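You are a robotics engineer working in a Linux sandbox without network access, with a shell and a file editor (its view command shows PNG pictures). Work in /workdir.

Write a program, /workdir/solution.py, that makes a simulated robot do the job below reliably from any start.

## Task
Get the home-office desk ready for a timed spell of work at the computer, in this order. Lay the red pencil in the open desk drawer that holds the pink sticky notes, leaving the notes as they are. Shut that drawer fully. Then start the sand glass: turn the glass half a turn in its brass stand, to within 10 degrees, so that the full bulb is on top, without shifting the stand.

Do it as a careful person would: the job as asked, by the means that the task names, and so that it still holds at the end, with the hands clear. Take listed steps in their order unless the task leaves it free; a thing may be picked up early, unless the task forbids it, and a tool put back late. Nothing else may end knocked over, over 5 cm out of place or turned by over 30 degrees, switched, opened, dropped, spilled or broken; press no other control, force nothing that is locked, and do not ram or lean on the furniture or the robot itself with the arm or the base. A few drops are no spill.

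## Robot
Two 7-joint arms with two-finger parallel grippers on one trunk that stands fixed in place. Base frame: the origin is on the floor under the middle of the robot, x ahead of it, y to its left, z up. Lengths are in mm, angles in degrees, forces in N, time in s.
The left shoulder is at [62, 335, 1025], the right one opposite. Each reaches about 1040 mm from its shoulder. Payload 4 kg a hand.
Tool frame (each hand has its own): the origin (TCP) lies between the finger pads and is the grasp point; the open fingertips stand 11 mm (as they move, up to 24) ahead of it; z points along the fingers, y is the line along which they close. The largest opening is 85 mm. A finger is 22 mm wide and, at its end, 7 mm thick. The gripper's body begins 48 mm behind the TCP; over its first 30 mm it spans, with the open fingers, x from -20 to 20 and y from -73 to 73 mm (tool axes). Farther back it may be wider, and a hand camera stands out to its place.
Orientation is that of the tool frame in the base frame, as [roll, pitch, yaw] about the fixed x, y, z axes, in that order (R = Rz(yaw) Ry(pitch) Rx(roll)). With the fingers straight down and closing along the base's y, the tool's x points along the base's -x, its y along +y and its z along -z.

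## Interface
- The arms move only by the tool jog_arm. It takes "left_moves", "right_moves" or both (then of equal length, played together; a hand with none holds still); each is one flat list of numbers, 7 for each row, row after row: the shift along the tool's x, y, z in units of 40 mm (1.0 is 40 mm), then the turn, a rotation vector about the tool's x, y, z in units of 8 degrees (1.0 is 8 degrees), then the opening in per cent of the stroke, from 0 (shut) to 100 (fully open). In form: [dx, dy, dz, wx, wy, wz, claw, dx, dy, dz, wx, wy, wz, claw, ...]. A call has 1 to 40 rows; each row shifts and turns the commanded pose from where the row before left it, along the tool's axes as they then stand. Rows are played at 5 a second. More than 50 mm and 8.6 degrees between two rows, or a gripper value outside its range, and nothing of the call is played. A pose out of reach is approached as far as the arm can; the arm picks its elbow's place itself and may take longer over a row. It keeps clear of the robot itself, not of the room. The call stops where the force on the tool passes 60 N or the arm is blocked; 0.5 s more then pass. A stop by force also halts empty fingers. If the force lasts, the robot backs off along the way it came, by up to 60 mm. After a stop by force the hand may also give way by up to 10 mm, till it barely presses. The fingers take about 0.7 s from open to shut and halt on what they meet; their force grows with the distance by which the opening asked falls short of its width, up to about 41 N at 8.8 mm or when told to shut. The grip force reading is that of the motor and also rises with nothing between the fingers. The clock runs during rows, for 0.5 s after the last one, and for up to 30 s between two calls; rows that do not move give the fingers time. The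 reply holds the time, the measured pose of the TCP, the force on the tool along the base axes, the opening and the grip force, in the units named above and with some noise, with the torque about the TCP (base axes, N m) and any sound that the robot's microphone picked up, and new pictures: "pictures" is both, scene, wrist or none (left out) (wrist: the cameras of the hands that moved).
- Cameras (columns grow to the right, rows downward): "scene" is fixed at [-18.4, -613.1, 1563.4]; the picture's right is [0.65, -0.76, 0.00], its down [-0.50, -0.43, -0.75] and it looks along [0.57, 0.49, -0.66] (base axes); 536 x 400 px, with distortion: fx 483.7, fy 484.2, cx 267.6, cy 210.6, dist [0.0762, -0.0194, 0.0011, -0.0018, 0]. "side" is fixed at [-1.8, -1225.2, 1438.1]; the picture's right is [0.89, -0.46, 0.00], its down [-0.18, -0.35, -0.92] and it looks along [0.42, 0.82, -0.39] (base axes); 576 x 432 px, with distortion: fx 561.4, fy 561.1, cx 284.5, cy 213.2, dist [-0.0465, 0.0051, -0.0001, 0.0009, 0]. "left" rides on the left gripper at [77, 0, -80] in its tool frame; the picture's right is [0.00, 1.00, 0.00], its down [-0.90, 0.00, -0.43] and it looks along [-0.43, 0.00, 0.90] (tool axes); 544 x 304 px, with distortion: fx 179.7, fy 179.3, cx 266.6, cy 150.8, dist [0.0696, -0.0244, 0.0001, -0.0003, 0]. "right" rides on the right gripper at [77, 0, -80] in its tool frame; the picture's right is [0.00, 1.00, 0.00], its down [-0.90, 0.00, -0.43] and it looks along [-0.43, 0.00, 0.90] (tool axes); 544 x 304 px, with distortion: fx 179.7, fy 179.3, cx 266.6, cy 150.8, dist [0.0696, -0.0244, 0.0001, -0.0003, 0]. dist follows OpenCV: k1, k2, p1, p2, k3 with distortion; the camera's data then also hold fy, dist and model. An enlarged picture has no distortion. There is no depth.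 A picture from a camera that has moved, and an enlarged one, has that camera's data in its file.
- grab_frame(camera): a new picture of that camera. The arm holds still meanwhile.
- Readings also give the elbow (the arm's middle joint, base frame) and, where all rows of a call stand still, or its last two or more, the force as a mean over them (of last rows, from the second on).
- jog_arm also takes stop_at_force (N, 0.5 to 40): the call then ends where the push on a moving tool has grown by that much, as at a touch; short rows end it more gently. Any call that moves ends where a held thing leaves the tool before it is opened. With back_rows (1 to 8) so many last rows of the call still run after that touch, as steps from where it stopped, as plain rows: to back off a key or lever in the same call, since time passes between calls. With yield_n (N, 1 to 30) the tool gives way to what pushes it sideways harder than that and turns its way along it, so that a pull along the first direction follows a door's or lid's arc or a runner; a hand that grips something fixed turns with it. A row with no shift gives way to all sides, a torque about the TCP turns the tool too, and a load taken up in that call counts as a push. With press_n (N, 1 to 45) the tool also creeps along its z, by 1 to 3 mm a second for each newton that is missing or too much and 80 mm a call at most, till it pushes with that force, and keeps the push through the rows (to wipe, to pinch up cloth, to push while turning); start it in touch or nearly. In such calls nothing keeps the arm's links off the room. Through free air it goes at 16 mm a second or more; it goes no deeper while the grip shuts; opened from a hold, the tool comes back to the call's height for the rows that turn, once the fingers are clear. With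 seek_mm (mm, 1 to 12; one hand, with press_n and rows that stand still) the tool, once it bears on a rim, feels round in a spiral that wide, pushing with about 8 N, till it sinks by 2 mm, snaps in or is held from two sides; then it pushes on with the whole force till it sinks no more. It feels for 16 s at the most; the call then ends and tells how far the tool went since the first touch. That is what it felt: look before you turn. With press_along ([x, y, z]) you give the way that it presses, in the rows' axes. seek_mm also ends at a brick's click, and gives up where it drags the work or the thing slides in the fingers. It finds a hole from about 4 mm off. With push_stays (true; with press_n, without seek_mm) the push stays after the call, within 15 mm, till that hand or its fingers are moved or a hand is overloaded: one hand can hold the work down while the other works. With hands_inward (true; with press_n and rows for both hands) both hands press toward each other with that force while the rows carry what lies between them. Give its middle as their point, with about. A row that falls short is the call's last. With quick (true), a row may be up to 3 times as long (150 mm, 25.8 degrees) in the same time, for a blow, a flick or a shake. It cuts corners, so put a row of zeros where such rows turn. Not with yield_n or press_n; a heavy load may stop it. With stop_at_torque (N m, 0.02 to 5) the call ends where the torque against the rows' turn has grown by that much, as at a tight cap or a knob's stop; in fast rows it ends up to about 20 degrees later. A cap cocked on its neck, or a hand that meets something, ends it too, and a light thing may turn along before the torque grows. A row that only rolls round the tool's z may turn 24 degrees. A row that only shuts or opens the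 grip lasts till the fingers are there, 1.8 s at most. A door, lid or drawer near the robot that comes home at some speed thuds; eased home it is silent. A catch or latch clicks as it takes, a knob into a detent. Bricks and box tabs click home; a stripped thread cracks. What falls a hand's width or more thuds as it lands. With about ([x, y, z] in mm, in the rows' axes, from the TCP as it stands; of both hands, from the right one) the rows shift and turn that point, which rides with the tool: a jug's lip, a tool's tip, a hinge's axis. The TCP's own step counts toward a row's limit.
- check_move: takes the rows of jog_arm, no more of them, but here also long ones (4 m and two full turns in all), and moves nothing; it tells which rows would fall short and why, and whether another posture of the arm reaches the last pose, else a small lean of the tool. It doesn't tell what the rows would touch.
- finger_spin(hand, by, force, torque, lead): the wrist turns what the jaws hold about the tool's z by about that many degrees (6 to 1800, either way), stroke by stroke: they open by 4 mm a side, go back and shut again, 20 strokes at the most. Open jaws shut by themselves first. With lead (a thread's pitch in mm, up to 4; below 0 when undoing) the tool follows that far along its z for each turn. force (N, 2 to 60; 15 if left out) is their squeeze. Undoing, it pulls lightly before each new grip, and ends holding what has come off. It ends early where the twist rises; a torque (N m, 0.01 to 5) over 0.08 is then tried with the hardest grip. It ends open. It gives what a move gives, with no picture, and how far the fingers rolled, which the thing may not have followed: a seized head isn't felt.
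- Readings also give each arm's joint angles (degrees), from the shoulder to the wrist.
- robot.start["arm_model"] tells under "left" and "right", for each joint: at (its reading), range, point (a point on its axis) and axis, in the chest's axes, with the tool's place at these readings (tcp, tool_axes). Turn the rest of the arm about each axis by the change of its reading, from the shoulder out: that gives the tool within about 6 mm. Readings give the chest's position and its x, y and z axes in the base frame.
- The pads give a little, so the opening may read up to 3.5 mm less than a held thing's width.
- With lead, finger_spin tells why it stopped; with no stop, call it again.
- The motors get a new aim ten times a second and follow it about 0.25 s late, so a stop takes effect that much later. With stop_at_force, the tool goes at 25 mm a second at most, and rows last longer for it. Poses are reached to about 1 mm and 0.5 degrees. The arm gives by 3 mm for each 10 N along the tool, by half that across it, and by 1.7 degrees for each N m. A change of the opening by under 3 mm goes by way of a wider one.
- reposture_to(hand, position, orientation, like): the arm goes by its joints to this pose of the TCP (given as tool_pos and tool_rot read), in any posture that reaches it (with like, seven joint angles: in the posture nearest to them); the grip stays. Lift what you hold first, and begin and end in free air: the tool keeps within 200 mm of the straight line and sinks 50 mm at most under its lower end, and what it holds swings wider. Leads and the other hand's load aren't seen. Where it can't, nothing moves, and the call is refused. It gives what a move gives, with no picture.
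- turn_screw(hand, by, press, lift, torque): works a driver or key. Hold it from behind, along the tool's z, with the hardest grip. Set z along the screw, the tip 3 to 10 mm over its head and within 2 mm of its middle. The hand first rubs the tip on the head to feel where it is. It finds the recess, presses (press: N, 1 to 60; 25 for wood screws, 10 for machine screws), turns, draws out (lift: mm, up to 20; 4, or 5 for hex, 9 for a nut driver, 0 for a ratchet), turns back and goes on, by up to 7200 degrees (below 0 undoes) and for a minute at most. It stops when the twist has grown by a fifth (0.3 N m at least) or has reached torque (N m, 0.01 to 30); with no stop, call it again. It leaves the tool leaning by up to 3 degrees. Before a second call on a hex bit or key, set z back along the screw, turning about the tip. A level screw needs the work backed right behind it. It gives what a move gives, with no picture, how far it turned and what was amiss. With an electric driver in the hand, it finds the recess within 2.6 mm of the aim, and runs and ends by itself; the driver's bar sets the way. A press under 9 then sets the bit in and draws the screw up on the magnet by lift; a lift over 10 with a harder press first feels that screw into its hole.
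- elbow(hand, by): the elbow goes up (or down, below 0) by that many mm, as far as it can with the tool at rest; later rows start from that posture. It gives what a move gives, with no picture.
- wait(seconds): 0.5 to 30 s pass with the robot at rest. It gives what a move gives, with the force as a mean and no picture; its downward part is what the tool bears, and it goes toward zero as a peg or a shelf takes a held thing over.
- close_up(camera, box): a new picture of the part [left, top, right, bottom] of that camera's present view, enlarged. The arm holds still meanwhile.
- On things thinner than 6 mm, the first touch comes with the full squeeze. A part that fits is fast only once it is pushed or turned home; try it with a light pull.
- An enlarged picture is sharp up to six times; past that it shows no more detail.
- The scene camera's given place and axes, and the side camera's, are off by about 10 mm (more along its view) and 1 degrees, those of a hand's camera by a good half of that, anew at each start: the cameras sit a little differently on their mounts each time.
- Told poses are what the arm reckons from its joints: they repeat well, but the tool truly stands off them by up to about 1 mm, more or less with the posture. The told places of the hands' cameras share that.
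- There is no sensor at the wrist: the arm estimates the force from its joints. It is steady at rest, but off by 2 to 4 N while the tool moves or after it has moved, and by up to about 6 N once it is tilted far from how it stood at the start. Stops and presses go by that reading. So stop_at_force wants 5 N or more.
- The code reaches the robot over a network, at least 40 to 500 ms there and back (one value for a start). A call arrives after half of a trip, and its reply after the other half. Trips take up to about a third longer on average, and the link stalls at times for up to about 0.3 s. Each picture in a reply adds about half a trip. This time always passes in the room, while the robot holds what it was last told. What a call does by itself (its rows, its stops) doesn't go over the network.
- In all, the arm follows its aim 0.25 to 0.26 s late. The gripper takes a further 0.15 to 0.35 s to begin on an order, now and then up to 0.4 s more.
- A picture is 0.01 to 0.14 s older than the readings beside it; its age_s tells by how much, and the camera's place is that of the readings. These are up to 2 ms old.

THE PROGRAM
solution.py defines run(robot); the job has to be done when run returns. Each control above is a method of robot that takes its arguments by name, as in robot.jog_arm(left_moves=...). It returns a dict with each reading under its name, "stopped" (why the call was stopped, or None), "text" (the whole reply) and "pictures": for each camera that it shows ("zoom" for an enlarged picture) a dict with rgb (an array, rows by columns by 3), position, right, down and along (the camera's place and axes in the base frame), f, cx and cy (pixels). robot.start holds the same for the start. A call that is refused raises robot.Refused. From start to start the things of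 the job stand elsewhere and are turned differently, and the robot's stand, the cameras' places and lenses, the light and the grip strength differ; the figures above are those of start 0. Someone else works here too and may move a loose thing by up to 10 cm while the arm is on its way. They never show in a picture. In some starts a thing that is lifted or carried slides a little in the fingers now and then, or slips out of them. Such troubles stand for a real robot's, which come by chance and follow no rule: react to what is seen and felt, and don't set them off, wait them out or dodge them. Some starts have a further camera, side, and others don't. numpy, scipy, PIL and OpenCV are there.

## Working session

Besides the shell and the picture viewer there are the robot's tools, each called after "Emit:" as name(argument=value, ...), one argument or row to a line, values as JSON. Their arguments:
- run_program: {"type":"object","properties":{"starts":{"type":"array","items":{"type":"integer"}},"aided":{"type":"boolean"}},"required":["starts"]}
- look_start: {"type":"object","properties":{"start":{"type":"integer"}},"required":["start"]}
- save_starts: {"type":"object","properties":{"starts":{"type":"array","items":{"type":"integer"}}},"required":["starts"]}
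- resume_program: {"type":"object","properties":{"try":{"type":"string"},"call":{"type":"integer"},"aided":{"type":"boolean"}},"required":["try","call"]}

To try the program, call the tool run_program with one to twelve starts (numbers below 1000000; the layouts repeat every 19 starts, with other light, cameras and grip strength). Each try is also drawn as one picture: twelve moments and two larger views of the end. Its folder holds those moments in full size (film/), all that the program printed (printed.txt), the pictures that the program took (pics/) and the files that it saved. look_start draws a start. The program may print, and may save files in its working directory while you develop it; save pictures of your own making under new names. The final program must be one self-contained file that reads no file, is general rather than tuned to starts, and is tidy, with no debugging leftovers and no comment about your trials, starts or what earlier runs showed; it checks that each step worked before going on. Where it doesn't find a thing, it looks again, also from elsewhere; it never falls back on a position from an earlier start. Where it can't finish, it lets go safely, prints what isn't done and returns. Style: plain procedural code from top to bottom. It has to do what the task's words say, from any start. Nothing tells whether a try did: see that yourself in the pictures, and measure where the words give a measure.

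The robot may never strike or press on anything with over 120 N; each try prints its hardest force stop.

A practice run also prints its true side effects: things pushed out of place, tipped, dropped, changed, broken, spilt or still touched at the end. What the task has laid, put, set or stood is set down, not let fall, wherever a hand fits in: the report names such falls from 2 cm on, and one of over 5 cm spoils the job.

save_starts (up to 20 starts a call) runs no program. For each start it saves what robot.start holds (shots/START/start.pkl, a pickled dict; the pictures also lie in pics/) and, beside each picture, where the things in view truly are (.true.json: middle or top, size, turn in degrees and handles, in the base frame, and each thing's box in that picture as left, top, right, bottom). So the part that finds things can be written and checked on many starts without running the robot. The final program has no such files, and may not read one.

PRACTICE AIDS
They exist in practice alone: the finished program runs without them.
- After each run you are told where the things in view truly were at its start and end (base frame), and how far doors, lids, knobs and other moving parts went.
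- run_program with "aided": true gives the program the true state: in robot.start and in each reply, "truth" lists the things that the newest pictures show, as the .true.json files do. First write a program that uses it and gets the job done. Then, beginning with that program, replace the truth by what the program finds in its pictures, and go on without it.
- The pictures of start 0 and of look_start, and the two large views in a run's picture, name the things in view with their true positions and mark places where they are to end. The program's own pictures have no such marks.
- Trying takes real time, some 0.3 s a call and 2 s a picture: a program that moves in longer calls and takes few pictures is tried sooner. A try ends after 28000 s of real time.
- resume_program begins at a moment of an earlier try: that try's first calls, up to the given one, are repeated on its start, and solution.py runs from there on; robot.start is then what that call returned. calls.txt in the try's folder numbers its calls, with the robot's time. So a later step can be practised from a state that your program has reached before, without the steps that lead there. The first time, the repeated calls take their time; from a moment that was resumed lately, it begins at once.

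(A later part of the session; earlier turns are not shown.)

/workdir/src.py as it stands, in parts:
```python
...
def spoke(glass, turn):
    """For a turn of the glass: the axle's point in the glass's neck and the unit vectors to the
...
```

```bash
cd /workdir && sed -n 460,900p src.py
```

```text
    best = response.argmax(axis=1)
    inner = (best > 0) & (best < len(steps) - 1)
    return pixels + normals * steps[best, None], response.max(axis=1) * inner


def image_normals(picture, points, tangents, camera):
    along = project(picture, points + tangents, camera)[0] - project(picture, points, camera)[0]
    return along[:, ::-1] * [-1, 1] / (np.linalg.norm(along, axis=1, keepdims=True) + 1e-9)


def sampled_lines(lines):
    """Points and unit tangents along lines given as (start, end, number of points)."""
    points = np.vstack([np.linspace(start, end, count) for start, end, count in lines])
    tangents = np.vstack([[np.subtract(end, start)] * count for start, end, count in lines])
    return points, tangents / np.linalg.norm(tangents, axis=1, keepdims=True)


# ---------------------------------------------------------------- finding the desk

def pink_pads(picture):
    """The outlines, in the desk frame, of the patches that may be pads of pink notes."""
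    red, green, blue = np.moveaxis(picture['colour'], 2, 0)
    mask = (red > 1.22 * green) & (blue > 1.03 * green) & (green > 0.35)
    mask = cv2.morphologyEx(mask.astype(np.uint8), cv2.MORPH_OPEN, np.ones((3, 3), np.uint8))
    pads = [on_level(picture, pixels, PAD_TOP) for pixels in blobs(mask, 30)]
    return [pad for pad in pads if 45 < np.ptp(pad[:, :2], axis=0).max() < 2.6 * PAD_SIDE]


def desk_edges(opening):
    """Points on the furniture's white edges, their tangents, and the way out of the white."""
    edges = [((-opening, -135, 713.7), (-opening, 135, 713.7), 24, (-1, 0, 0)),
             ((35 - opening, 136, 702.5), (-12, 136, 702.5), 14, (0, 1, 0)),
             ((35 - opening, -136, 702.5), (-12, -136, 702.5), 14, (0, -1, 0)),
             ((0, 172, DESK_TOP), (0, 150, DESK_TOP), 4, (-1, 0, 0)),
             ((0, -165, DESK_TOP), (0, -350, DESK_TOP), 18, (-1, 0, 0)),
             ((12, 177, DESK_TOP), (280, 177, DESK_TOP), 22, (0, 1, 0)),
             ((-90, 198.6, 893.7), (260, 198.6, 893.7), 22, (0, 0.7, -0.7))]
    points, tangents = sampled_lines([edge[:3] for edge in edges])
    return points, tangents, np.vstack([[edge[3]] * edge[2] for edge in edges])


def stands_out(camera_place, points, outward):
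    """Whether an edge is seen against the darker room rather than against its own side."""
    return ((camera_place - points) * outward).sum(axis=-1) < -10


def edge_score(pictures, origins, yaw, opening):
    """How well the furniture's edges match the pictures, for several desk origins at once."""
    points, _, outward = desk_edges(opening)
    score = np.zeros(len(origins))
    for picture in pictures:
        position, axes = camera_pose(picture, (0, 0, yaw))
        placed = points + (origins @ about_z(yaw))[:, None]
        inner, inner_seen = project(picture, placed - 7 * outward, (position, axes))
        outer, outer_seen = project(picture, placed + 10 * outward, (position, axes))
        contrast = sample(picture['grey'], inner) - sample(picture['grey'], outer)
        seen = inner_seen & outer_seen & stands_out(position, placed, outward)
        score += (np.clip(contrast / 0.3, -0.5, 1) * seen).sum(axis=1)
    return score


def guess_desk(pictures, notes):
    """Searches round the pink notes for the open drawer. Returns the desk, and by what factor
    it matches better than any desk that stands at another angle."""
    opening, steps = state['desk'][3], np.arange(-110, 111, 10)
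    grid = np.array(list(product(steps + 50, steps, [0])))
    guesses = []
    for yaw in bearing(notes) + np.arange(-90, 90, 3):
        origins = notes * [1, 1, 0] + grid @ about_z(yaw).T
        scores = 0
        for picture in pictures:        # each camera may be off in a way of its own
            own = edge_score([picture], origins, yaw, opening).reshape(len(steps), -1)
            scores = scores + (0.75 * maximum_filter(own, 5) + 0.25 * own).ravel()
        guesses.append((scores.max(), np.array([*origins[scores.argmax(), :2], yaw, opening])))
    score, desk = max(guesses, key=lambda guess: guess[0])
    rival = max(score for score, other in guesses if abs(other[2] - desk[2]) > 20)
    return desk, score / max(rival, 30)


def better_guess(pictures):
    """Searches round the present desk for the one that matches close pictures best."""
    x, y, yaw, opening = state['desk']
    steps = np.arange(-80, 81, 8)
    origins = np.array(list(product(x + steps, y + steps, [0])))
    yaws = yaw + np.arange(-9, 10, 3)
    scores = np.array([edge_score(pictures, origins, yaw, opening) for yaw in yaws])
    row, place = np.unravel_index(scores.argmax(), scores.shape)
    openings = np.arange(100, 325, 3)
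    scores = np.array([edge_score(pictures, origins[[place]], yaws[row], opening)[0]
                       for opening in openings])
    peaks = (scores == maximum_filter(scores, 15)) & (scores >= scores.max() - 28)
    opening = openings[peaks].max()     # the shadow inside the drawer makes an edge as well
    return np.array([*origins[place, :2], yaws[row], opening])


def fit_desk(pictures):
    """Fits the desk, the drawer's opening and the hand camera's mount to the white edges.
    Returns the share of the edge points in view that agree with the fit."""
    state['mounts'].clear()
    first = np.r_[better_guess(pictures), np.zeros(6)]
    spread = np.array([30, 30, 5, 30, 4, 4, 9, 0.6, 0.6, 0.6])

    def misfit(values, matches):
        points = desk_edges(values[3])[0]
        parts = [((project(picture, points[used], camera_pose(picture, values[:4], values[4:]))[0]
                   - pixels) * normals).sum(axis=1) for picture, used, pixels, normals in matches]
        return np.r_[np.concatenate(parts) / 0.5, (values - first) / spread]

    values = first
    for reach in (12, 7, 4, 2.4):
        points, tangents, outward = desk_edges(values[3])
        matches, in_view = [], 0
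        for picture in pictures:
            camera = camera_pose(picture, values[:4], values[4:])
            pixels, seen = project(picture, points, camera)
            normals = image_normals(picture, points, tangents, camera)
            outside = project(picture, points + outward, camera)[0] - pixels
            normals *= np.sign((outside * normals).sum(axis=1, keepdims=True))
            pixels, strength = best_along(picture['grey'], pixels, normals, reach,
                                          [(-0.7, 1), (0.7, -1)])
            seen &= stands_out(camera[0], points, outward)
            used = seen & (strength > 0.04)
            in_view += seen.sum()
            matches.append((picture, used, pixels[used], normals[used]))
        fit = least_squares(misfit, values, args=(matches,), loss='soft_l1', max_nfev=30)
        values = fit.x
    state['desk'], state['mounts'][state['hand']] = values[:4], values[4:]
    return (np.abs(fit.fun[:-len(values)]) < 2).sum() / max(in_view, 120)


def look_down_on(point, heading):
    """A picture from above a point, with the hand kept as high as it stood at the start."""
    axes = aim(heading, 25)
    position = point - axes @ CAMERA_PLACE
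    position[2] = 1100
    move([(position, axes)], STROKE)
    return snapshot()


def nearer_hand(point):
    return min(('left', 'right'), key=lambda hand: np.linalg.norm(shoulder(hand) - point))


def find_notes(pictures):
    """The place of the pink notes, looking round if need be; adds to the pictures."""
    for hand, direction in (('right', 25), ('left', -25), ('right', -15), ('left', 15), (None, 0)):
        spots = np.array([pad.mean(axis=0) for picture in pictures for pad in pink_pads(picture)])
        if len(spots):
            together = np.linalg.norm(spots[:, None] - spots, axis=2) < 130
            return spots[together[together.sum(axis=1).argmax()]].mean(axis=0)
        if hand:
            place = shoulder(hand) + about_z(direction) @ [480, 0, 0]
            work_with(hand, place)
            pictures.append(look_down_on(place, direction))
    raise RuntimeError('the pink notes were not found')


def find_desk():
    """Finds the desk roughly and picks the arm to work with. Until then the desk frame is the
    base frame."""
    pictures = [prepared(picture, name)
                for name, picture in state['robot'].start['pictures'].items()]
    notes = find_notes(pictures)
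    work_with(nearer_hand(notes), notes)
    heading = bearing(notes - shoulder())
    for back, aside in ((30, 0), (110, -70), (110, 70), (0, -60)):
        pictures.append(look_down_on(notes + about_z(heading) @ [-back, aside, 0], heading))
        desk, lead = guess_desk(pictures, notes)
        dbg('rough desk', desk.round(1), 'lead', round(lead, 2))  # DBG
        if lead > 1.3:
            state['desk'] = desk
            hand = nearer_hand([350, 60, AXLE_HEIGHT])
            if hand != state['hand']:
                work_with(hand, notes)
            return
    raise RuntimeError('the open drawer with the pink notes was not found')


def survey_desk():
    """Measures the desk and the notes from several sides; returns the pictures."""
    pictures = []
    for extra, needed in ((0, 0.86), (40, 0.7)):
        middle = bearing(-shoulder()) / 2
        for target, distance, heading, lean in (((-100, 0, 720), 300, middle + 45, 25),
                                                ((-100, 0, 720), 300, middle - 45, 25),
                                                ((-40, -20, 700), 300, middle, 48),
                                                ((40, -80, 750), 300, 0, 16),
                                                ((330, 30, 860), 400, 0, 70)):
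            go_to_view(target, distance + extra, heading + extra / 4, lean)
            pictures.append(snapshot())
        agreement = fit_desk(pictures)
        dbg('desk', state['desk'].round(1), 'mount', state['mounts'][state['hand']].round(2), 'agree', round(agreement, 2))  # DBG
        pads = [pad for picture in pictures for pad in pink_pads(picture)
                if abs(pad[:, 1].mean()) < 122 and -state['desk'][3] < pad[:, 0].mean() < 110]
        if agreement > needed and pads:
            for number, pad in enumerate(pads):
                low, high = np.percentile(pad, [0.5, 99.5], axis=0)
                state['things']['notes %d' % number] = block(
                    low[0], max(high[0], low[0] + PAD_SIDE), low[1], high[1], PAD_TOP)
            return pictures
    raise RuntimeError('the desk and its drawer could not be measured')


# ---------------------------------------------------------------- finding the sand glass

def brass(picture):
    _, green, blue = np.moveaxis(picture['colour'], 2, 0)
    return (green - blue) / (green + blue + 0.17)


def glass_rods(glass):
    """Points and tangents of the brass rods of a sand glass given as (x, y, yaw, turn), and
    which of the points are of use: those that hang low blend with the stand."""
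    turning = sampled_lines([line for end in (1, -1) for line in (
        ((0, ROD_SIDE, 16 * end), (0, ROD_SIDE, 116 * end), 16),
        ((0, 9, BAR_REACH * end), (0, 34, BAR_REACH * end), 10))])
    fixed = sampled_lines([((0, 63, 0), (0, 77, 0), 6)])
    turn = Rotation.from_euler('y', -glass[3], degrees=True).as_matrix()
    points, tangents = (np.vstack([moved @ turn.T, still]) @ about_z(glass[2]).T
                        for moved, still in zip(turning, fixed))
    high = points[:, 2] > -0.6 * np.hypot(points[:, 0], points[:, 2]) - 1
    return points + [glass[0], glass[1], AXLE_HEIGHT], tangents, high


def guess_glass(pictures, xs, ys, yaw, turns):
    """The place and turn, of those offered, at which the frame's rods best match the brass."""
    places = np.array(list(product(xs, ys, [0])), float)
    scores = np.zeros((len(turns), len(places)))
    for picture in pictures:
        width = 2 * round(picture['f'] / 70) + 1
        thin = cv2.morphologyEx(brass(picture), cv2.MORPH_TOPHAT, np.ones((width, width), np.uint8))
        thin = gaussian_filter(np.clip(thin, 0.02, 0.09) - 0.02, width / 7)
        for row, turn in enumerate(turns):
            points, _, high = glass_rods((0, 0, yaw, turn))
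            pixels, seen = project(picture, points[high] + places[:, None])
            scores[row] += (sample(thin, pixels) * seen).sum(axis=1)
    row, place = np.unravel_index(scores.argmax(), scores.shape)
    return np.array([*places[place, :2], yaw, turns[row]])


def fit_glass(pictures, guess, spread):
    """Refines a sand glass on its rods, allowing for what is left of the camera's error.
    Returns it with the share of the rod points in view that agree with it."""
    first = np.r_[guess, state['mounts'][state['hand']]]
    spread = np.r_[spread, 1, 1, 1.5, 0.25, 0.25, 0.15]

    def misfit(values, matches):
        points = glass_rods(values[:4])[0]
        parts = [((project(picture, points[used], camera_pose(picture, mount=values[4:]))[0]
                   - pixels) * normals).sum(axis=1) for picture, used, pixels, normals in matches]
        return np.r_[np.concatenate(parts) / 0.8, (values - first) / spread]

    values, images = first, [brass(picture) for picture in pictures]
    for reach in (8, 5, 3):
        points, tangents, high = glass_rods(values[:4])
        matches, in_view = [], 0
        for picture, image in zip(pictures, images):
            camera = camera_pose(picture, mount=values[4:])
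            pixels, seen = project(picture, points, camera)
            normals = image_normals(picture, points, tangents, camera)
            radius = ROD_RADIUS * picture['f'] / ((points - camera[0]) @ camera[1][:, 2])
            taps = [(radius * part, 0.2) for part in (-0.75, -0.4, 0, 0.4, 0.75)]
            taps += [(side * (radius * 1.3 + 0.8), -0.5) for side in (-1, 1)]
            pixels, strength = best_along(image, pixels, normals, reach * picture['f'] / 400, taps)
            used = seen & high & (strength > 0.025)
            in_view += (seen & high).sum()
            matches.append((picture, used, pixels[used], normals[used]))
        fit = least_squares(misfit, values, args=(matches,), loss='soft_l1', max_nfev=30)
        values = fit.x
    return values[:4], (np.abs(fit.fun[:-len(values)]) < 2).sum() / max(in_view, 30)


def note_glass(glass, pictures):
    """Keeps the sand glass, and the plant that is seen beside it, as obstacles."""
    state['glass'] = np.array(glass)
    things = state['things']
    things.pop('unseen corner', None)
    x, y, _, turn = glass
    depth, _, height = BULB_RADIUS + 105 * np.abs(spoke((x, y, 0, 0), turn)[1])
    things['glass'] = block(x - depth, x + depth, y - 32, y + 104, AXLE_HEIGHT + height)
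    things['glass foot'] = column(x, y + 12, 52, 765)
    spots = []
    for picture in pictures:
        red, green, blue = np.moveaxis(gaussian_filter(picture['colour'], (1.5, 1.5, 0)), 2, 0)
        leaves = ((green - red) / (green + red + 0.1) > 0.028) & (green > blue)
        for pixels in blobs(leaves, 60):
            patch = on_level(picture, pixels, 838)
            middle = patch.mean(axis=0)
            if (np.linalg.norm(middle[:2] - glass[:2]) < 220 and middle[1] < 177
                    and 45 < np.ptp(patch[:, 1]) < 110 and project(picture, middle)[1]):
                spots.append(middle)
    if spots:
        things['plant'] = column(*np.median(spots, axis=0)[:2], 42, 870)
    if pictures: dbg('  plant rel', [(s[:2] - glass[:2]).round().tolist() for s in spots])  # DBG


def spot_glass(pictures):
    """Searches the back of the desk for the sand glass, from other stands too if need be."""
    for heading in (None, 25, -25, 0):
        if heading is not None:
            go_to_view((330, 30, 880), 380, heading, 75)
            pictures = pictures + [snapshot()]
        turn = state['glass'][3] if 'glass' in state else 0
        glass = guess_glass(pictures, range(150, 470, 3), range(-200, 170, 3), 0, [turn])
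        glass, agreement = fit_glass(pictures, glass, [20, 20, 0.3, 0.3])
        dbg('spot glass', glass.round(1), round(agreement, 2))  # DBG
        if agreement > 0.4:
            note_glass(glass, pictures)
            return
    raise RuntimeError('the sand glass was not found')


def measure_glass(earlier_turn):
    """Looks closely at the sand glass from three sides; returns (x, y, yaw, turn). The frame
    looks the same after half a turn, so the turn is sought from its earlier one on."""
    turns = np.arange(earlier_turn - 10, min(earlier_turn + 160, 188), 2)
    for attempt in range(3):
        x, y, yaw, _ = state['glass']
        points, _, high = glass_rods(state['glass'])
        pictures, close_ups = [], []
        for heading, lean in ((30, 82), (-22, 68), (0, 55)):
            go_to_view((x, y + 20, 915), 285 + 20 * attempt, yaw + heading, lean)
            pictures.append(snapshot())
            close_ups.append(enlarged(pictures[-1], points[high]))
        near = np.arange(-18, 19, 3)
        glass = guess_glass(pictures + close_ups, x + near, y + near, yaw, turns)
        glass, agreement = fit_glass(pictures + close_ups, glass, [20, 20, 2, 10])
        o, a = frame_of(state['desk']); dbg('glass', glass.round(1), round(agreement, 2), 'base', (o + a @ [*glass[:2], 0]).round(1), 'true', state.get('truth', {}).get('sand glass frame', {}).get('now'), state.get('truth', {}).get('sand glass frame', {}).get('centre'))  # DBG
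        if agreement > 0.5:
            note_glass(glass, pictures)
            return glass
        go_to_view((330, 30, 880), 400, 0, 70)
        spot_glass([snapshot()])
    raise RuntimeError('the sand glass could not be measured')


# ---------------------------------------------------------------- finding the pencil

def red_patches(picture):
    red, green, blue = np.moveaxis(picture['colour'], 2, 0)
    redness = (red - green - 1.5 * np.abs(green - blue)) / (red + green + 0.2)
    return blobs(redness > 0.14, 15)


def level_under(point):
    """The height of what a thing at this place would lie on, as seen from above; else None."""
    x, y = point[:2]
    keyboard = np.array(obstacles()['keyboard'])
    if (np.abs(point[:2] - keyboard[:2]) < keyboard[3:5]).all():
        return keyboard[2] + keyboard[5]
    if (-2 < x < 490 and -900 < y < 179) or (-600 < x < 0 and -900 < y < -398):
        return DESK_TOP
    return None


def in_drawer(point):
    return 25 - state['desk'][3] < point[0] < 110 and abs(point[1]) < 125


def line_through(points):
    """The middle, direction and length of a stripe of points, and their spread across it."""
    centre = points.mean(axis=0)
    axes = np.linalg.svd(points - centre, full_matrices=False)[2]
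    along, across = axes[:2] @ (points - centre).T
    return {'middle': centre + axes[0] * (along.max() + along.min()) / 2, 'direction': axes[0],
            'length': np.ptp(along), 'spread': across.std()}


def pencil_in(pictures):
    """The longest thin red thing in the pictures: its middle, direction, length and the level
    that it lies on; None if there is none. Highlights and fingers may cut it into pieces."""
    found = []
    for picture in pictures:
        patches = red_patches(picture)
        for pixels in patches:
            centre = pixels.mean(axis=0)
            level = level_under(on_level(picture, centre, DESK_TOP)[0])
            if level is None and in_drawer(on_level(picture, centre, DRAWER_FLOOR)[0]):
                level = DRAWER_FLOOR
            if level is None:
                continue
            piece = line_through(on_level(picture, pixels, level + PENCIL_RADIUS))
            if piece['length'] < 30 or piece['spread'] > 5:
                continue
            pieces = []
            for points in (on_level(picture, other, level + PENCIL_RADIUS) for other in patches):
                offsets = points - piece['middle']
                along = np.abs(offsets @ piece['direction'])
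                across = np.linalg.norm(np.cross(offsets, piece['direction']), axis=1)
                if along.max() < PENCIL_LENGTH and (across < 9 + 0.04 * along).mean() > 0.9:
                    pieces.append(points)
            pencil = line_through(np.vstack(pieces)) if pieces else piece
            if pencil['length'] < 1.05 * PENCIL_LENGTH:
                found.append({**pencil, 'level': level})
    return max(found, key=lambda pencil: pencil['length'], default=None)


def search_pencil(pictures=()):
    """Finds the pencil, looking from more places while it is missing or partly hidden."""
    pencil = pencil_in(pictures)
    for target, heading, lean in (((110, -30, 750), 0, 35), ((-60, -20, 680), 0, 45),
                                  ((110, -250, 750), -20, 35), ((230, 40, 750), 20, 45),
                                  ((-100, 0, 680), 40, 25), ((60, -480, 750), -40, 50)):
        if pencil and pencil['length'] > 0.85 * PENCIL_RED:
            break
        go_to_view(target, 300, heading, lean)
        pictures = [*pictures, snapshot()]
        pencil = pencil_in(pictures)
    if pencil is None:
        raise RuntimeError('the red pencil was not found')
    return pencil


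# ---------------------------------------------------------------- step 1: the pencil

def plan_grasp(pencil):
    """The best grasp as a dict with its pose, the pose above it and its lean; else None.
    The hand leans along the pencil, so that it can later reach under the desk's edge."""
    best = None
    skip = ('notes',) if pencil['level'] == DRAWER_FLOOR else ('desk',)
    outward = bearing(pencil['middle'] - shoulder())
    for way, lean, tilt, off in product((1, -1), (15, 22, 30), (0, 3, -3, 6, -6),
                                        (0, 15, -15, 30, -30)):
        heading = bearing(way * pencil['direction'])
        twist = abs(wrapped(heading - outward))
        cost = 0.1 * (lean - 15) + 0.6 * abs(tilt) + 0.07 * abs(off) + 0.08 * max(twist - 75, 0)
        if twist > 115 or (best and 12 - cost <= best['merit']):
            continue
        spot = pencil['middle'] + off * pencil['direction']
        pose = standing_on(spot, pencil['level'], aim(heading, lean, tilt), PICK_GAP)
        above = shifted(pose, 35 * UP - 35 * pose[1][:, 2])
        if not in_reach([pose, above]):
            continue
        room = clearance([above, shifted(pose, 14 * UP), shifted(pose, UP)], PICK_GAP, skip)
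        rating = merit([pose, above], room, 12) - cost
        if room > 3 and (best is None or rating > best['merit']):
            best = {'pose': pose, 'above': above, 'lean': lean, 'merit': rating}
            best['dbg'] = (round(heading), lean, tilt, off, round(float(room), 1), round(stretch([pose, above])))  # DBG
    return best
```

```bash
cd /workdir && sed -n 900,1320p src.py
```

```text
def plan_rake(pencil):
    """Where no grasp fits: the poses along which two fingertips slide the pencil sideways to a
    place where one does; else None."""
    sideways = np.cross(pencil['direction'], UP)
    parts = np.linspace(0, 1, 6)
    for distance, way, slant in product(range(40, 251, 30), (1, -1), (0, 25, -25)):
        slide = distance * way * about_z(slant) @ sideways
        moved = {**pencil, 'middle': pencil['middle'] + slide}
        swept = np.array([pencil_outline(pencil['middle'] + part * slide, pencil['direction'])
                          for part in parts[1:]])
        if (not (moved['middle'][0] > 40 and moved['middle'][1] < 140)
                or distance_to_obstacles(swept[..., :3], PENCIL_RADIUS, ('desk',)) < 4):
            continue
        grasp = plan_grasp(moved)
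        if grasp is None or grasp['merit'] < 6:
            continue
        for off, first, last, behind in product((0, 18, -18), range(10, 51, 8), (10, 18, 26),
                                                (22, 14)):
            start = pencil['middle'] + off * pencil['direction'] - behind * way * sideways
            end = moved['middle'] + off * pencil['direction'] - 11 * way * sideways
            poses = [standing_on(start + part * (end - start), DESK_TOP,
                                 aim(bearing(-way * sideways), first + part * (last - first)),
                                 RAKE_GAP) for part in parts]
            checked = [shifted(poses[0], 40 * UP), *poses]
            if in_reach(checked) and clearance(checked, RAKE_GAP, ('desk',)) > 3:
                dbg('  rake plan', distance, slant, first, last, behind, off)  # DBG
                return poses
    return None


def holds_pencil():
    return 3.0 < finger_gap() < 11.0


def look_again(pencil):
    """The pencil as the hand's camera sees it now, if it is still in its place; else None."""
    seen = pencil_in([snapshot()])
    if seen is None:
        dbg('  not seen')  # DBG
        return None
    offset = seen['middle'] - pencil['middle']
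    along = offset @ pencil['direction']
    sideways = offset - along * pencil['direction']
    askew = np.linalg.norm(np.cross(seen['direction'], pencil['direction']))
    beyond = abs(along) + (seen['length'] - PENCIL_LENGTH) / 2      # part of it may be hidden
    dbg('  seen: along', round(along, 1), 'side', round(np.linalg.norm(sideways), 1), 'askew', round(askew, 3), 'length', round(seen['length']))  # DBG
    if np.linalg.norm(sideways) > 6 or askew > 0.07 or beyond > 20:
        return None
    return {**pencil, 'middle': pencil['middle'] + sideways}


def lower_to(pose, pencil, gap):
    """Sets the fingertips down by the pencil; returns their height over the pose, or None if
    they land on something or the pencil is no longer there."""
    move([shifted(pose, 14 * UP)], gap, step=20)
    if DESK_TOP < pencil['level']:      # on the keys, which must not be pressed
        move([shifted(pose, 0.5 * UP)], gap, step=6)
        height = 0
    else:
        height = touch_down(pose, gap)
    dbg('  touch at', round(height, 1))  # DBG
    landed = abs(height) < 4 or pencil['level'] == DRAWER_FLOOR
    return height if landed and look_again(pencil) else None


def rake(pencil, poses):
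    travel(shifted(poses[0], 40 * UP), RAKE_GAP, then=poses)
    raise_elbow()
    if look_again(pencil):
        height = lower_to(poses[0], pencil, RAKE_GAP)
        if height is not None:
            move([shifted(pose, (height + 1.2) * UP) for pose in poses], RAKE_GAP, step=5)
            back = (poses[0][0] - poses[-1][0]) * [1, 1, 0]
            move([shifted(tool_pose(), 8 * back / np.linalg.norm(back) + 8 * UP)], RAKE_GAP)
        move([shifted(tool_pose(), 45 * UP)], RAKE_GAP, step=15)


def grasp_pencil(pencil, grasp):
    """Closes the fingers on the pencil and lifts it; returns its middle and direction in tool
    axes, or None if it is not held."""
    travel(grasp['above'], PICK_GAP, then=[grasp['pose']])
    raise_elbow()
    seen = look_again(pencil)
    if seen is None:
        return None
    pose = shifted(grasp['pose'], seen['middle'] - pencil['middle'])
    if lower_to(pose, seen, PICK_GAP) is not None:
        set_fingers(0)
        dbg('  gap', finger_gap())  # DBG
        position, axes = tool_pose()
        if holds_pencil():
            move([shifted(tool_pose(), 25 * UP)], 0, step=12)
        if holds_pencil():
            return axes.T @ (seen['middle'] - position) * [1, 0, 1], axes.T @ seen['direction']
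    set_fingers(PICK_GAP)
    move([shifted(tool_pose(), 14 * UP), grasp['above']], PICK_GAP, step=15)
    return None


def pick_up_pencil(pencil):
    """Returns the pencil's place in the hand and the hand's lean, or None if no grasp fits."""
    for _ in range(10):
        grasp = plan_grasp(pencil)
        o, a = frame_of(state['desk']); dbg('pencil', pencil['middle'].round(1), 'base', (o + a @ pencil['middle']).round(1), round(bearing(a @ pencil['direction']), 1), round(pencil['length']), grasp and grasp['dbg'])  # DBG
        if grasp:
            load = grasp_pencil(pencil, grasp)
            if load is not None:
                return load, grasp['lean']
        else:
            stroke = plan_rake(pencil) if pencil['level'] == DESK_TOP else None
            if stroke is None:
                return None
            rake(pencil, stroke)
        pencil = search_pencil()
    raise RuntimeError('the pencil could not be picked up')


def pencil_pose(load, axes, x, y, z):
    """The tool's pose that brings the held pencil's middle to a point."""
    return np.array([x, y, z], float) - axes @ load[0], axes


def plan_laying(load, lean):
    """The poses that lay the pencil along the drawer beside the notes. The opening is shorter
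    than the pencil, so it goes in askew and is straightened under the desk's edge."""
    front = 28 - state['desk'][3]
    spots = []
    for inset, y, tilt in product((102, 114, 128, 145), range(-100, 101, 3),
                                  (0, -8, 8, -14, 14, -20, 20, -25, 25)):
        position, axes = pencil_pose(load, aim(0, lean, tilt), front + inset, y, 0)
        position[2] = DRAWER_FLOOR + tip_extent(axes, -UP, 2 * PENCIL_RADIUS)
        pose = position, axes
        if in_reach([pose]):
            room = clearance([shifted(pose, UP)], RELEASE_GAP, load=load)
            if room > 3:
                rating = merit([pose], room, 12) - 0.12 * abs(tilt) - 0.03 * inset
                spots.append((rating, inset, y, tilt, pose))
    for _, inset, y, tilt, pose in sorted(spots, key=lambda spot: -spot[0])[:40]:
        ways = []
        for swing, inward, height in product((38, -38, 55, -55), (0.2, 0.5), (692, 675)):
            axes = aim(swing, lean, tilt)
            entry = pencil_pose(load, axes, front / 2, inward * y, height)
            poses = [shifted(entry, (785 - height) * UP), entry, shifted(pose, 22 * UP)]
            if in_reach(poses):
                room = clearance(poses, 2 * PENCIL_RADIUS, load=load)
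                ways.append((merit(poses, room, 12) - 0.02 * abs(swing), room, poses))
        _, room, poses = max(ways, key=lambda way: way[0], default=(0, 0, None))
        if room > 6:
            dbg('  lay', inset, y, tilt, 'room', round(clearance([shifted(pose, UP)], RELEASE_GAP, load=load), 1), 'way', round(room, 1))  # DBG
            return poses + [pose]
    raise RuntimeError('there is no free place for the pencil in the drawer')


def look_at_load(load):
    """Corrects the pencil's place in the hand by where its forward end is seen."""
    middle, direction = load[0], load[1] * np.sign(load[1][0])
    picture = snapshot()
    position, axes = tool_pose()
    normal = np.cross(direction, [0, 1, 0])
    slides = []
    for pixels in red_patches(picture):
        place, directions = rays(picture, pixels)
        place, directions = axes.T @ (place - position), directions @ axes
        points = place + directions * ((middle - place) @ normal / (directions @ normal))[:, None]
        if np.percentile(np.abs(points[:, 1]), 90) < 9:
            slides.append(((points - middle) @ direction).max() - PENCIL_RED_END)
    dbg('  slide', np.round(slides))  # DBG
    slide = max((slide for slide in slides if abs(slide) < 50), default=0)
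    return middle + slide * direction, direction


def carry_to_drawer(load, lean):
    """Carries the pencil into the drawer and sets it down; False if it is lost on the way."""
    state['load'] = load
    poses = plan_laying(load, lean)
    travel(poses[0], 0, load, step=25, then=poses[1:])
    for _ in range(3):
        if not holds_pencil():
            return False
        load = state['load'] = look_at_load(load)
        above, entry, low, pose = plan_laying(load, lean)
        travel(above, 0, load, step=25, then=[entry, low, pose])
        if not holds_pencil():
            return False
        stopped = move([entry, low], 0, step=10, stop_at_force=9)
        if not holds_pencil():
            return False
        if not stopped and is_at(low, 3):
            height = touch_down(pose, 0)
            dbg('  laid at', round(height, 1), finger_gap())  # DBG
            if height < 7:
                move([shifted(tool_pose(), UP)], 0)
                set_fingers(RELEASE_GAP)
                state['load'] = None
                move([shifted(tool_pose(), 30 * UP), shifted(pose, [-15, 0, 135])], RELEASE_GAP,
                     step=20)
                return True
            move([low], 0, step=10)
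        move([entry, above] if tool_pose()[0][2] < entry[0][2] + 2 else [above], 0, step=10)
    raise RuntimeError('the pencil does not go into the drawer')


def lay_pencil(pictures):
    pencil = search_pencil(pictures)
    for _ in range(6):
        held = pick_up_pencil(pencil)
        if held is None and pencil['level'] != DRAWER_FLOOR:
            raise RuntimeError('the pencil lies where the hand cannot grasp it')
        if held is None:
            print('The pencil fell into the drawer where the hand does not fit; it stays there.')
            return
        laid = carry_to_drawer(*held)
        state['load'] = None
        if not laid:
            print('The pencil has slipped from the fingers; looking for it.')
            move([shifted(tool_pose(), max(800 - tool_pose()[0][2], 20) * UP)], RELEASE_GAP)
        go_to_view((-60, -50, 660), 300, 0, 45)
        picture = snapshot()
        pencil = pencil_in([picture])
        if pencil: dbg('after laying', pencil['middle'], round(bearing(pencil['direction'])), round(pencil['length']))  # DBG
        if laid and pencil and pencil['level'] == DRAWER_FLOOR:
            return
        pencil = search_pencil([picture])
    raise RuntimeError('the pencil is not in the drawer')


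# ---------------------------------------------------------------- step 2: the drawer

def pushing_pose(x, y, heading, lean):
    """The pose whose shut fingertips reach just to x, at the height of the drawer's front."""
    axes = aim(heading, lean)
    position = np.array([0, y, 682.0]) - TIP * axes[:, 2]
    position[0] = x - tip_extent(axes, np.array([1.0, 0, 0]), 0)
    return position, axes


def plan_push():
    """Ways to push the drawer home, best first, each as (y, heading, first lean, last lean)."""
    front = -state['desk'][3]
    ways = []
    for y, heading, first, last in product((0, 45, -45, 90, -90), (0, 20, -20, -35, 35),
                                           (-6, 4, 14, 25), (25, 35)):
        start = pushing_pose(front - 18, y, heading, first)
        poses = [shifted(start, 70 * UP), start, pushing_pose(-1, y, heading, last)]
        if in_reach(poses):
            room = clearance(poses, 0, ('drawer', 'notes'))
            if room > 8 and clearance(poses[:2], 0) > 8:
                cost = 0.05 * abs(y) + 0.1 * abs(heading) + 0.05 * abs(first - 10)
                ways.append((merit(poses, room, 15) - cost, (y, heading, first, last)))
    return [way for _, way in sorted(ways, reverse=True)]


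def shut_drawer():
    for attempt in range(3):
        front = -state['desk'][3]
        for y, heading, first, last in plan_push()[:12]:
            start = pushing_pose(front - 18, y, heading, first)
            near, end = (pushing_pose(x, y, heading, last) for x in (-10, 18))
            travel(shifted(start, 70 * UP), 0, then=[start, near, end])
            raise_elbow()
            if arm_can_follow([start, near, end], 0):
                break
        else:
            raise RuntimeError('the front of the drawer is out of reach')
        dbg('push', y, heading, first, last)  # DBG
        move([start], 0, step=20)
        if front < -20:
            move([near], 0, step=6, stop_at_force=20 + 8 * attempt)
        dbg('  push force', state['readings'][state['hand'] + '_contact_force'])  # DBG
        move([end], 0, step=1.5, stop_at_force=10 + 8 * attempt)
        position, axes = tool_pose()
        reached = position[0] + tip_extent(axes, np.array([1.0, 0, 0]), 0)
        dbg('  reached', round(reached, 1), state['readings'][state['hand'] + '_contact_force'])  # DBG
        state['desk'][3] = max(-reached, 0)
        move([shifted((position, axes), [-30, 0, 0]), shifted((position, axes), [-40, 0, 110])],
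             0, step=20)
        go_to_view((-30, 0, 720), 260, 0, 20)
        if reached > -2 - 2.5 * attempt and not pink_pads(snapshot()):
            return
    raise RuntimeError('the drawer does not shut')


# ---------------------------------------------------------------- step 3: the sand glass

def spoke(glass, turn):
    """For a turn of the glass: the axle's point in the glass's neck and the unit vectors to the
    empty bulb, along that bulb's travel and along the axle. Where the far end of the frame
    brushes the wall, the axle gives way forward."""
    axes = about_z(glass[2])
    sine, cosine = np.sin(np.radians(turn)), np.cos(np.radians(turn))
    neck = np.array([min(glass[0], WALL - 6 - BAR_REACH * sine), glass[1], AXLE_HEIGHT])
    return neck, axes @ [-sine, 0, cosine], axes @ [-cosine, 0, -sine], axes[:, 1]


def on_bar(glass, turn, axes):
    """The pose with the underside of the shut fingertips on the frame's cross bar. The bar
    slides toward the tips at first, so that it is drawn along and never wedged."""
    neck, outward, _, axle = spoke(glass, turn)
    overlap = np.interp(turn, [-5, 30], [23, 15])
    slant = 7 * abs(axle @ axes[:, 0])
    contact = [-HALF_FINGER - ROD_RADIUS - slant, 0, TIP - overlap]
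    return neck + BAR_REACH * outward + ROD_SIDE / 2 * axle - axes @ contact, axes


def on_bulb(glass, turn, axes):
    """The pose with the shut fingertips against the back of the empty bulb."""
    neck, outward, onward, axle = spoke(glass, turn)
    proud = tip_extent(axes, onward, 0) - TIP * onward @ axes[:, 2]
    tip = neck + BULB_REACH * outward - (BULB_RADIUS + proud) * onward
    return tip - TIP * axes[:, 2], axes


def plan_stroke(glass, pose_at, first, last, leans):
    """The poses of a stroke round the axle, with the hand held as clear of things as can be."""
    best = None
    for heading, lean in product(range(-32, 33, 4), leans):
        axes = aim(glass[2] + heading, lean)
        poses = [pose_at(glass, turn, axes) for turn in np.linspace(first, last, 7)]
        if in_reach(poses):
            room = clearance(poses, 0, ('glass',))
            rating = merit(poses, room, 22) - 0.15 * abs(heading) - 0.2 * abs(lean - leans[0])
            if room > 4 and (best is None or rating > best[0]):
                best = rating, axes
                info = heading, lean, round(float(room), 1), round(stretch(poses))  # DBG
    if best is None:
        raise RuntimeError('the sand glass is out of reach')
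    dbg('  stroke', pose_at.__name__, round(first), round(last), info)  # DBG
    count = int((last - first) / 3) + 2
    return [pose_at(glass, turn, best[1]) for turn in np.linspace(first, last, count)]


def play_stroke(approach, poses, away):
    """Plays a stroke slowly, once the arm is known to follow it, then lifts off along away."""
    ahead = [*approach[1:], *poses[::6], poses[-1]]
    travel(approach[0], 0, then=ahead)
    raise_elbow()
    if not arm_can_follow(ahead, 0):
        raise RuntimeError('the arm cannot follow the turn of the sand glass')
    move(approach[1:], 0, step=15)
    move(poses[:1], 0, step=8)
    move(poses[1:-4], 0, step=8)
    move(poses[-4:], 0, step=2.5)
    clear = shifted(tool_pose(), away)
    move([clear, shifted(clear, -80 * clear[1][:, 2])], 0, step=15)


def draw_bar_forward(glass):
    """Hooks the upper cross bar and draws it forward and down, to near level."""
    poses = plan_stroke(glass, on_bar, glass[3] - 6, BAR_GOAL, (55, 60, 64, 68, 72))
    over = shifted(poses[0], 30 * UP)
    play_stroke([shifted(over, -90 * about_z(glass[2])[:, 0]), over], poses, 45 * UP)


def push_bulb_home(glass, goal):
    """Presses the empty bulb on down and under the axle."""
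    poses = plan_stroke(glass, on_bulb, glass[3] - 9, goal, (55, 50, 45, 60, 65))
    ready = shifted(poses[0], -15 * spoke(glass, glass[3])[2])
    play_stroke([shifted(ready, -70 * ready[1][:, 2]), ready], poses,
                -25 * about_z(glass[2])[:, 0])


def turn_glass():
    """Turns the glass in two strokes and measures it after each."""
    glass = upright = before = measure_glass(0)
    goal = TURN_GOAL
    for _ in range(5):
        if glass[3] < BAR_GOAL - 18:
            draw_bar_forward(glass)
            note_glass([*glass[:3], BAR_GOAL], [])
        else:
            push_bulb_home(glass, goal)
            note_glass([*glass[:3], goal], [])
        glass = measure_glass(glass[3])
        if glass[3] > 173:
            print('The glass is turned by %.0f degrees; its stand is %.0f mm from where it was.'
                  % (glass[3], np.linalg.norm(glass[:2] - before[:2])))
            return
        if glass[3] > 150:
            upright = glass
            goal += (TURN_GOAL - glass[3]) / 3 * (glass[3] > 165)
        elif np.linalg.norm(glass[:2] - upright[:2]) < 15:
            glass[:3] = upright[:3]     # the stand is measured best while the glass is upright
    raise RuntimeError('the sand glass does not turn all the way')


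# ---------------------------------------------------------------- the job

def let_go():
    """Sets down what the hand still holds, if there is something under it, and lifts it clear."""
    if state['load'] is not None and holds_pencil():
        position, axes = tool_pose()
        level = DESK_TOP if level_under(position) and position[2] > DESK_TOP else DRAWER_FLOOR
        touch_down(standing_on(position, level, axes, 0), 0)
        set_fingers(RELEASE_GAP)
    position, axes = tool_pose()
    move([(position - 60 * axes[:, 2] + 40 * UP, axes)], np.clip(finger_gap(), 0, STROKE),
         stop_at_force=15)


def run(robot):
    state.clear()
    state.update(robot=robot, readings=robot.start, hand='right', load=None, mounts={},
                 desk=np.array([0, 0, 0, 200.0]),
                 things={'unseen corner': block(230, 490, -150, 198, 1030)})
    to_do = ['lay the pencil in the drawer', 'shut the drawer', 'turn the sand glass']
    try:
        find_desk()
        pictures = survey_desk()
        spot_glass(pictures[-2:])
        lay_pencil(pictures)
        to_do.pop(0)
        shut_drawer()
        to_do.pop(0)
        turn_glass()
        print('Done: the pencil is in the drawer, the drawer is shut and the sand glass runs.')
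    except (RuntimeError, robot.Refused) as trouble:
        print('Stopped: %s. Not done: %s.' % (trouble, '; '.join(to_do)))
        let_go()
```

```bash
cd /workdir && cp src.py src_v2.py && python3 - <<'EOF'
s=open('src.py').read()
s=s.replace("    neck, outward, onward, axle = spoke(glass, turn)\n    proud","    neck, outward, onward, _ = spoke(glass, turn)\n    proud")
s=s.replace("except (RuntimeError, robot.Refused) as trouble:","except (RuntimeError, ValueError, robot.Refused) as trouble:")
open('src.py','w').write(s)
EOF
grep -v '# DBG' src.py > solution.py && python3 -m py_compile solution.py && (python3 -m pyflakes solution.py; python3 -m pycodestyle --max-line-length=100 solution.py) 2>&1 | head -20
awk 'length>100 {print FILENAME": "FNR": "length}' solution.py; wc -l solution.py
python3 - <<'EOF'
import ast,re,collections
src=open('/workdir/solution.py').read()
t=ast.parse(src)
names=collections.Counter(n.id for n in ast.walk(t) if isinstance(n,ast.Name) and isinstance(n.ctx,ast.Load))
for n in t.body:
    if isinstance(n,ast.FunctionDef) and names[n.name]==0: print('unused fn',n.name)
    if isinstance(n,ast.Assign):
        for x in ast.walk(n.targets[0]):
            if isinstance(x,ast.Name) and names[x.id]==0: print('unused const',x.id)
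for f in [n for n in ast.walk(t) if isinstance(n,ast.FunctionDef)]:
    st={n.id for n in ast.walk(f) if isinstance(n,ast.Name) and isinstance(n.ctx,ast.Store)}|{a.arg for a in f.args.args}
    ld={n.id for n in ast.walk(f) if isinstance(n,ast.Name) and isinstance(n.ctx,ast.Load)}
    u=st-ld-{'_'}
    if u: print(f.name,u)
print(re.findall(r'\n{4,}',src))
EOF
grep -n "#" solution.py | grep -v "^.*# ------" | head -40
```

```text
python3.13: No module named pyflakes
python3.13: No module named pycodestyle
1279 solution.py
unused fn run
[]
16:# The furniture and the things.
23:PENCIL_RED = 139.0      # length of its red part
24:PENCIL_RED_END = 80.0   # from its middle to where the red ends, at the point or the eraser
26:AXLE_HEIGHT = 895.0     # of the sand glass
27:BAR_REACH = 130.0       # from the axle to the cross bars at the ends of the glass's frame
28:ROD_SIDE = 42.2         # from the glass to the long rod of its frame, along the axle
30:BULB_REACH = 77.0       # from the axle to the widest part of a bulb
32:BAR_GOAL = 78.0         # the turn at which the fingers change from the frame to the bulb
33:TURN_GOAL = 177.5       # just short of the hinge's end stop, which would rock the stand
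35:# The hand, in tool axes, and the arm.
45:WRIST_NEAR, WRIST_FAR = 270.0, 720.0    # usable distances of the wrist from the shoulder
170:    corners = [*product((66, 88, 99), (-14, 14), (-83, -117)),         # camera
171:               *product((40, 78), (-48, 0, 48), (-137, -170)),         # sensor housing
172:               *product((-31, -55), (-20, 20), (-84, -104, -125))]     # block opposite
277:        if angle_between(here, goal) > 100:     # the wrist must turn by way of its middle
512:        for picture in pictures:        # each camera may be off in a way of its own
533:    opening = openings[peaks].max()     # the shadow inside the drawer makes an edge as well
919:    beyond = abs(along) + (seen['length'] - PENCIL_LENGTH) / 2      # part of it may be hidden
929:    if DESK_TOP < pencil['level']:      # on the keys, which must not be pressed
1243:            glass[:3] = upright[:3]     # the stand is measured best while the glass is upright
```

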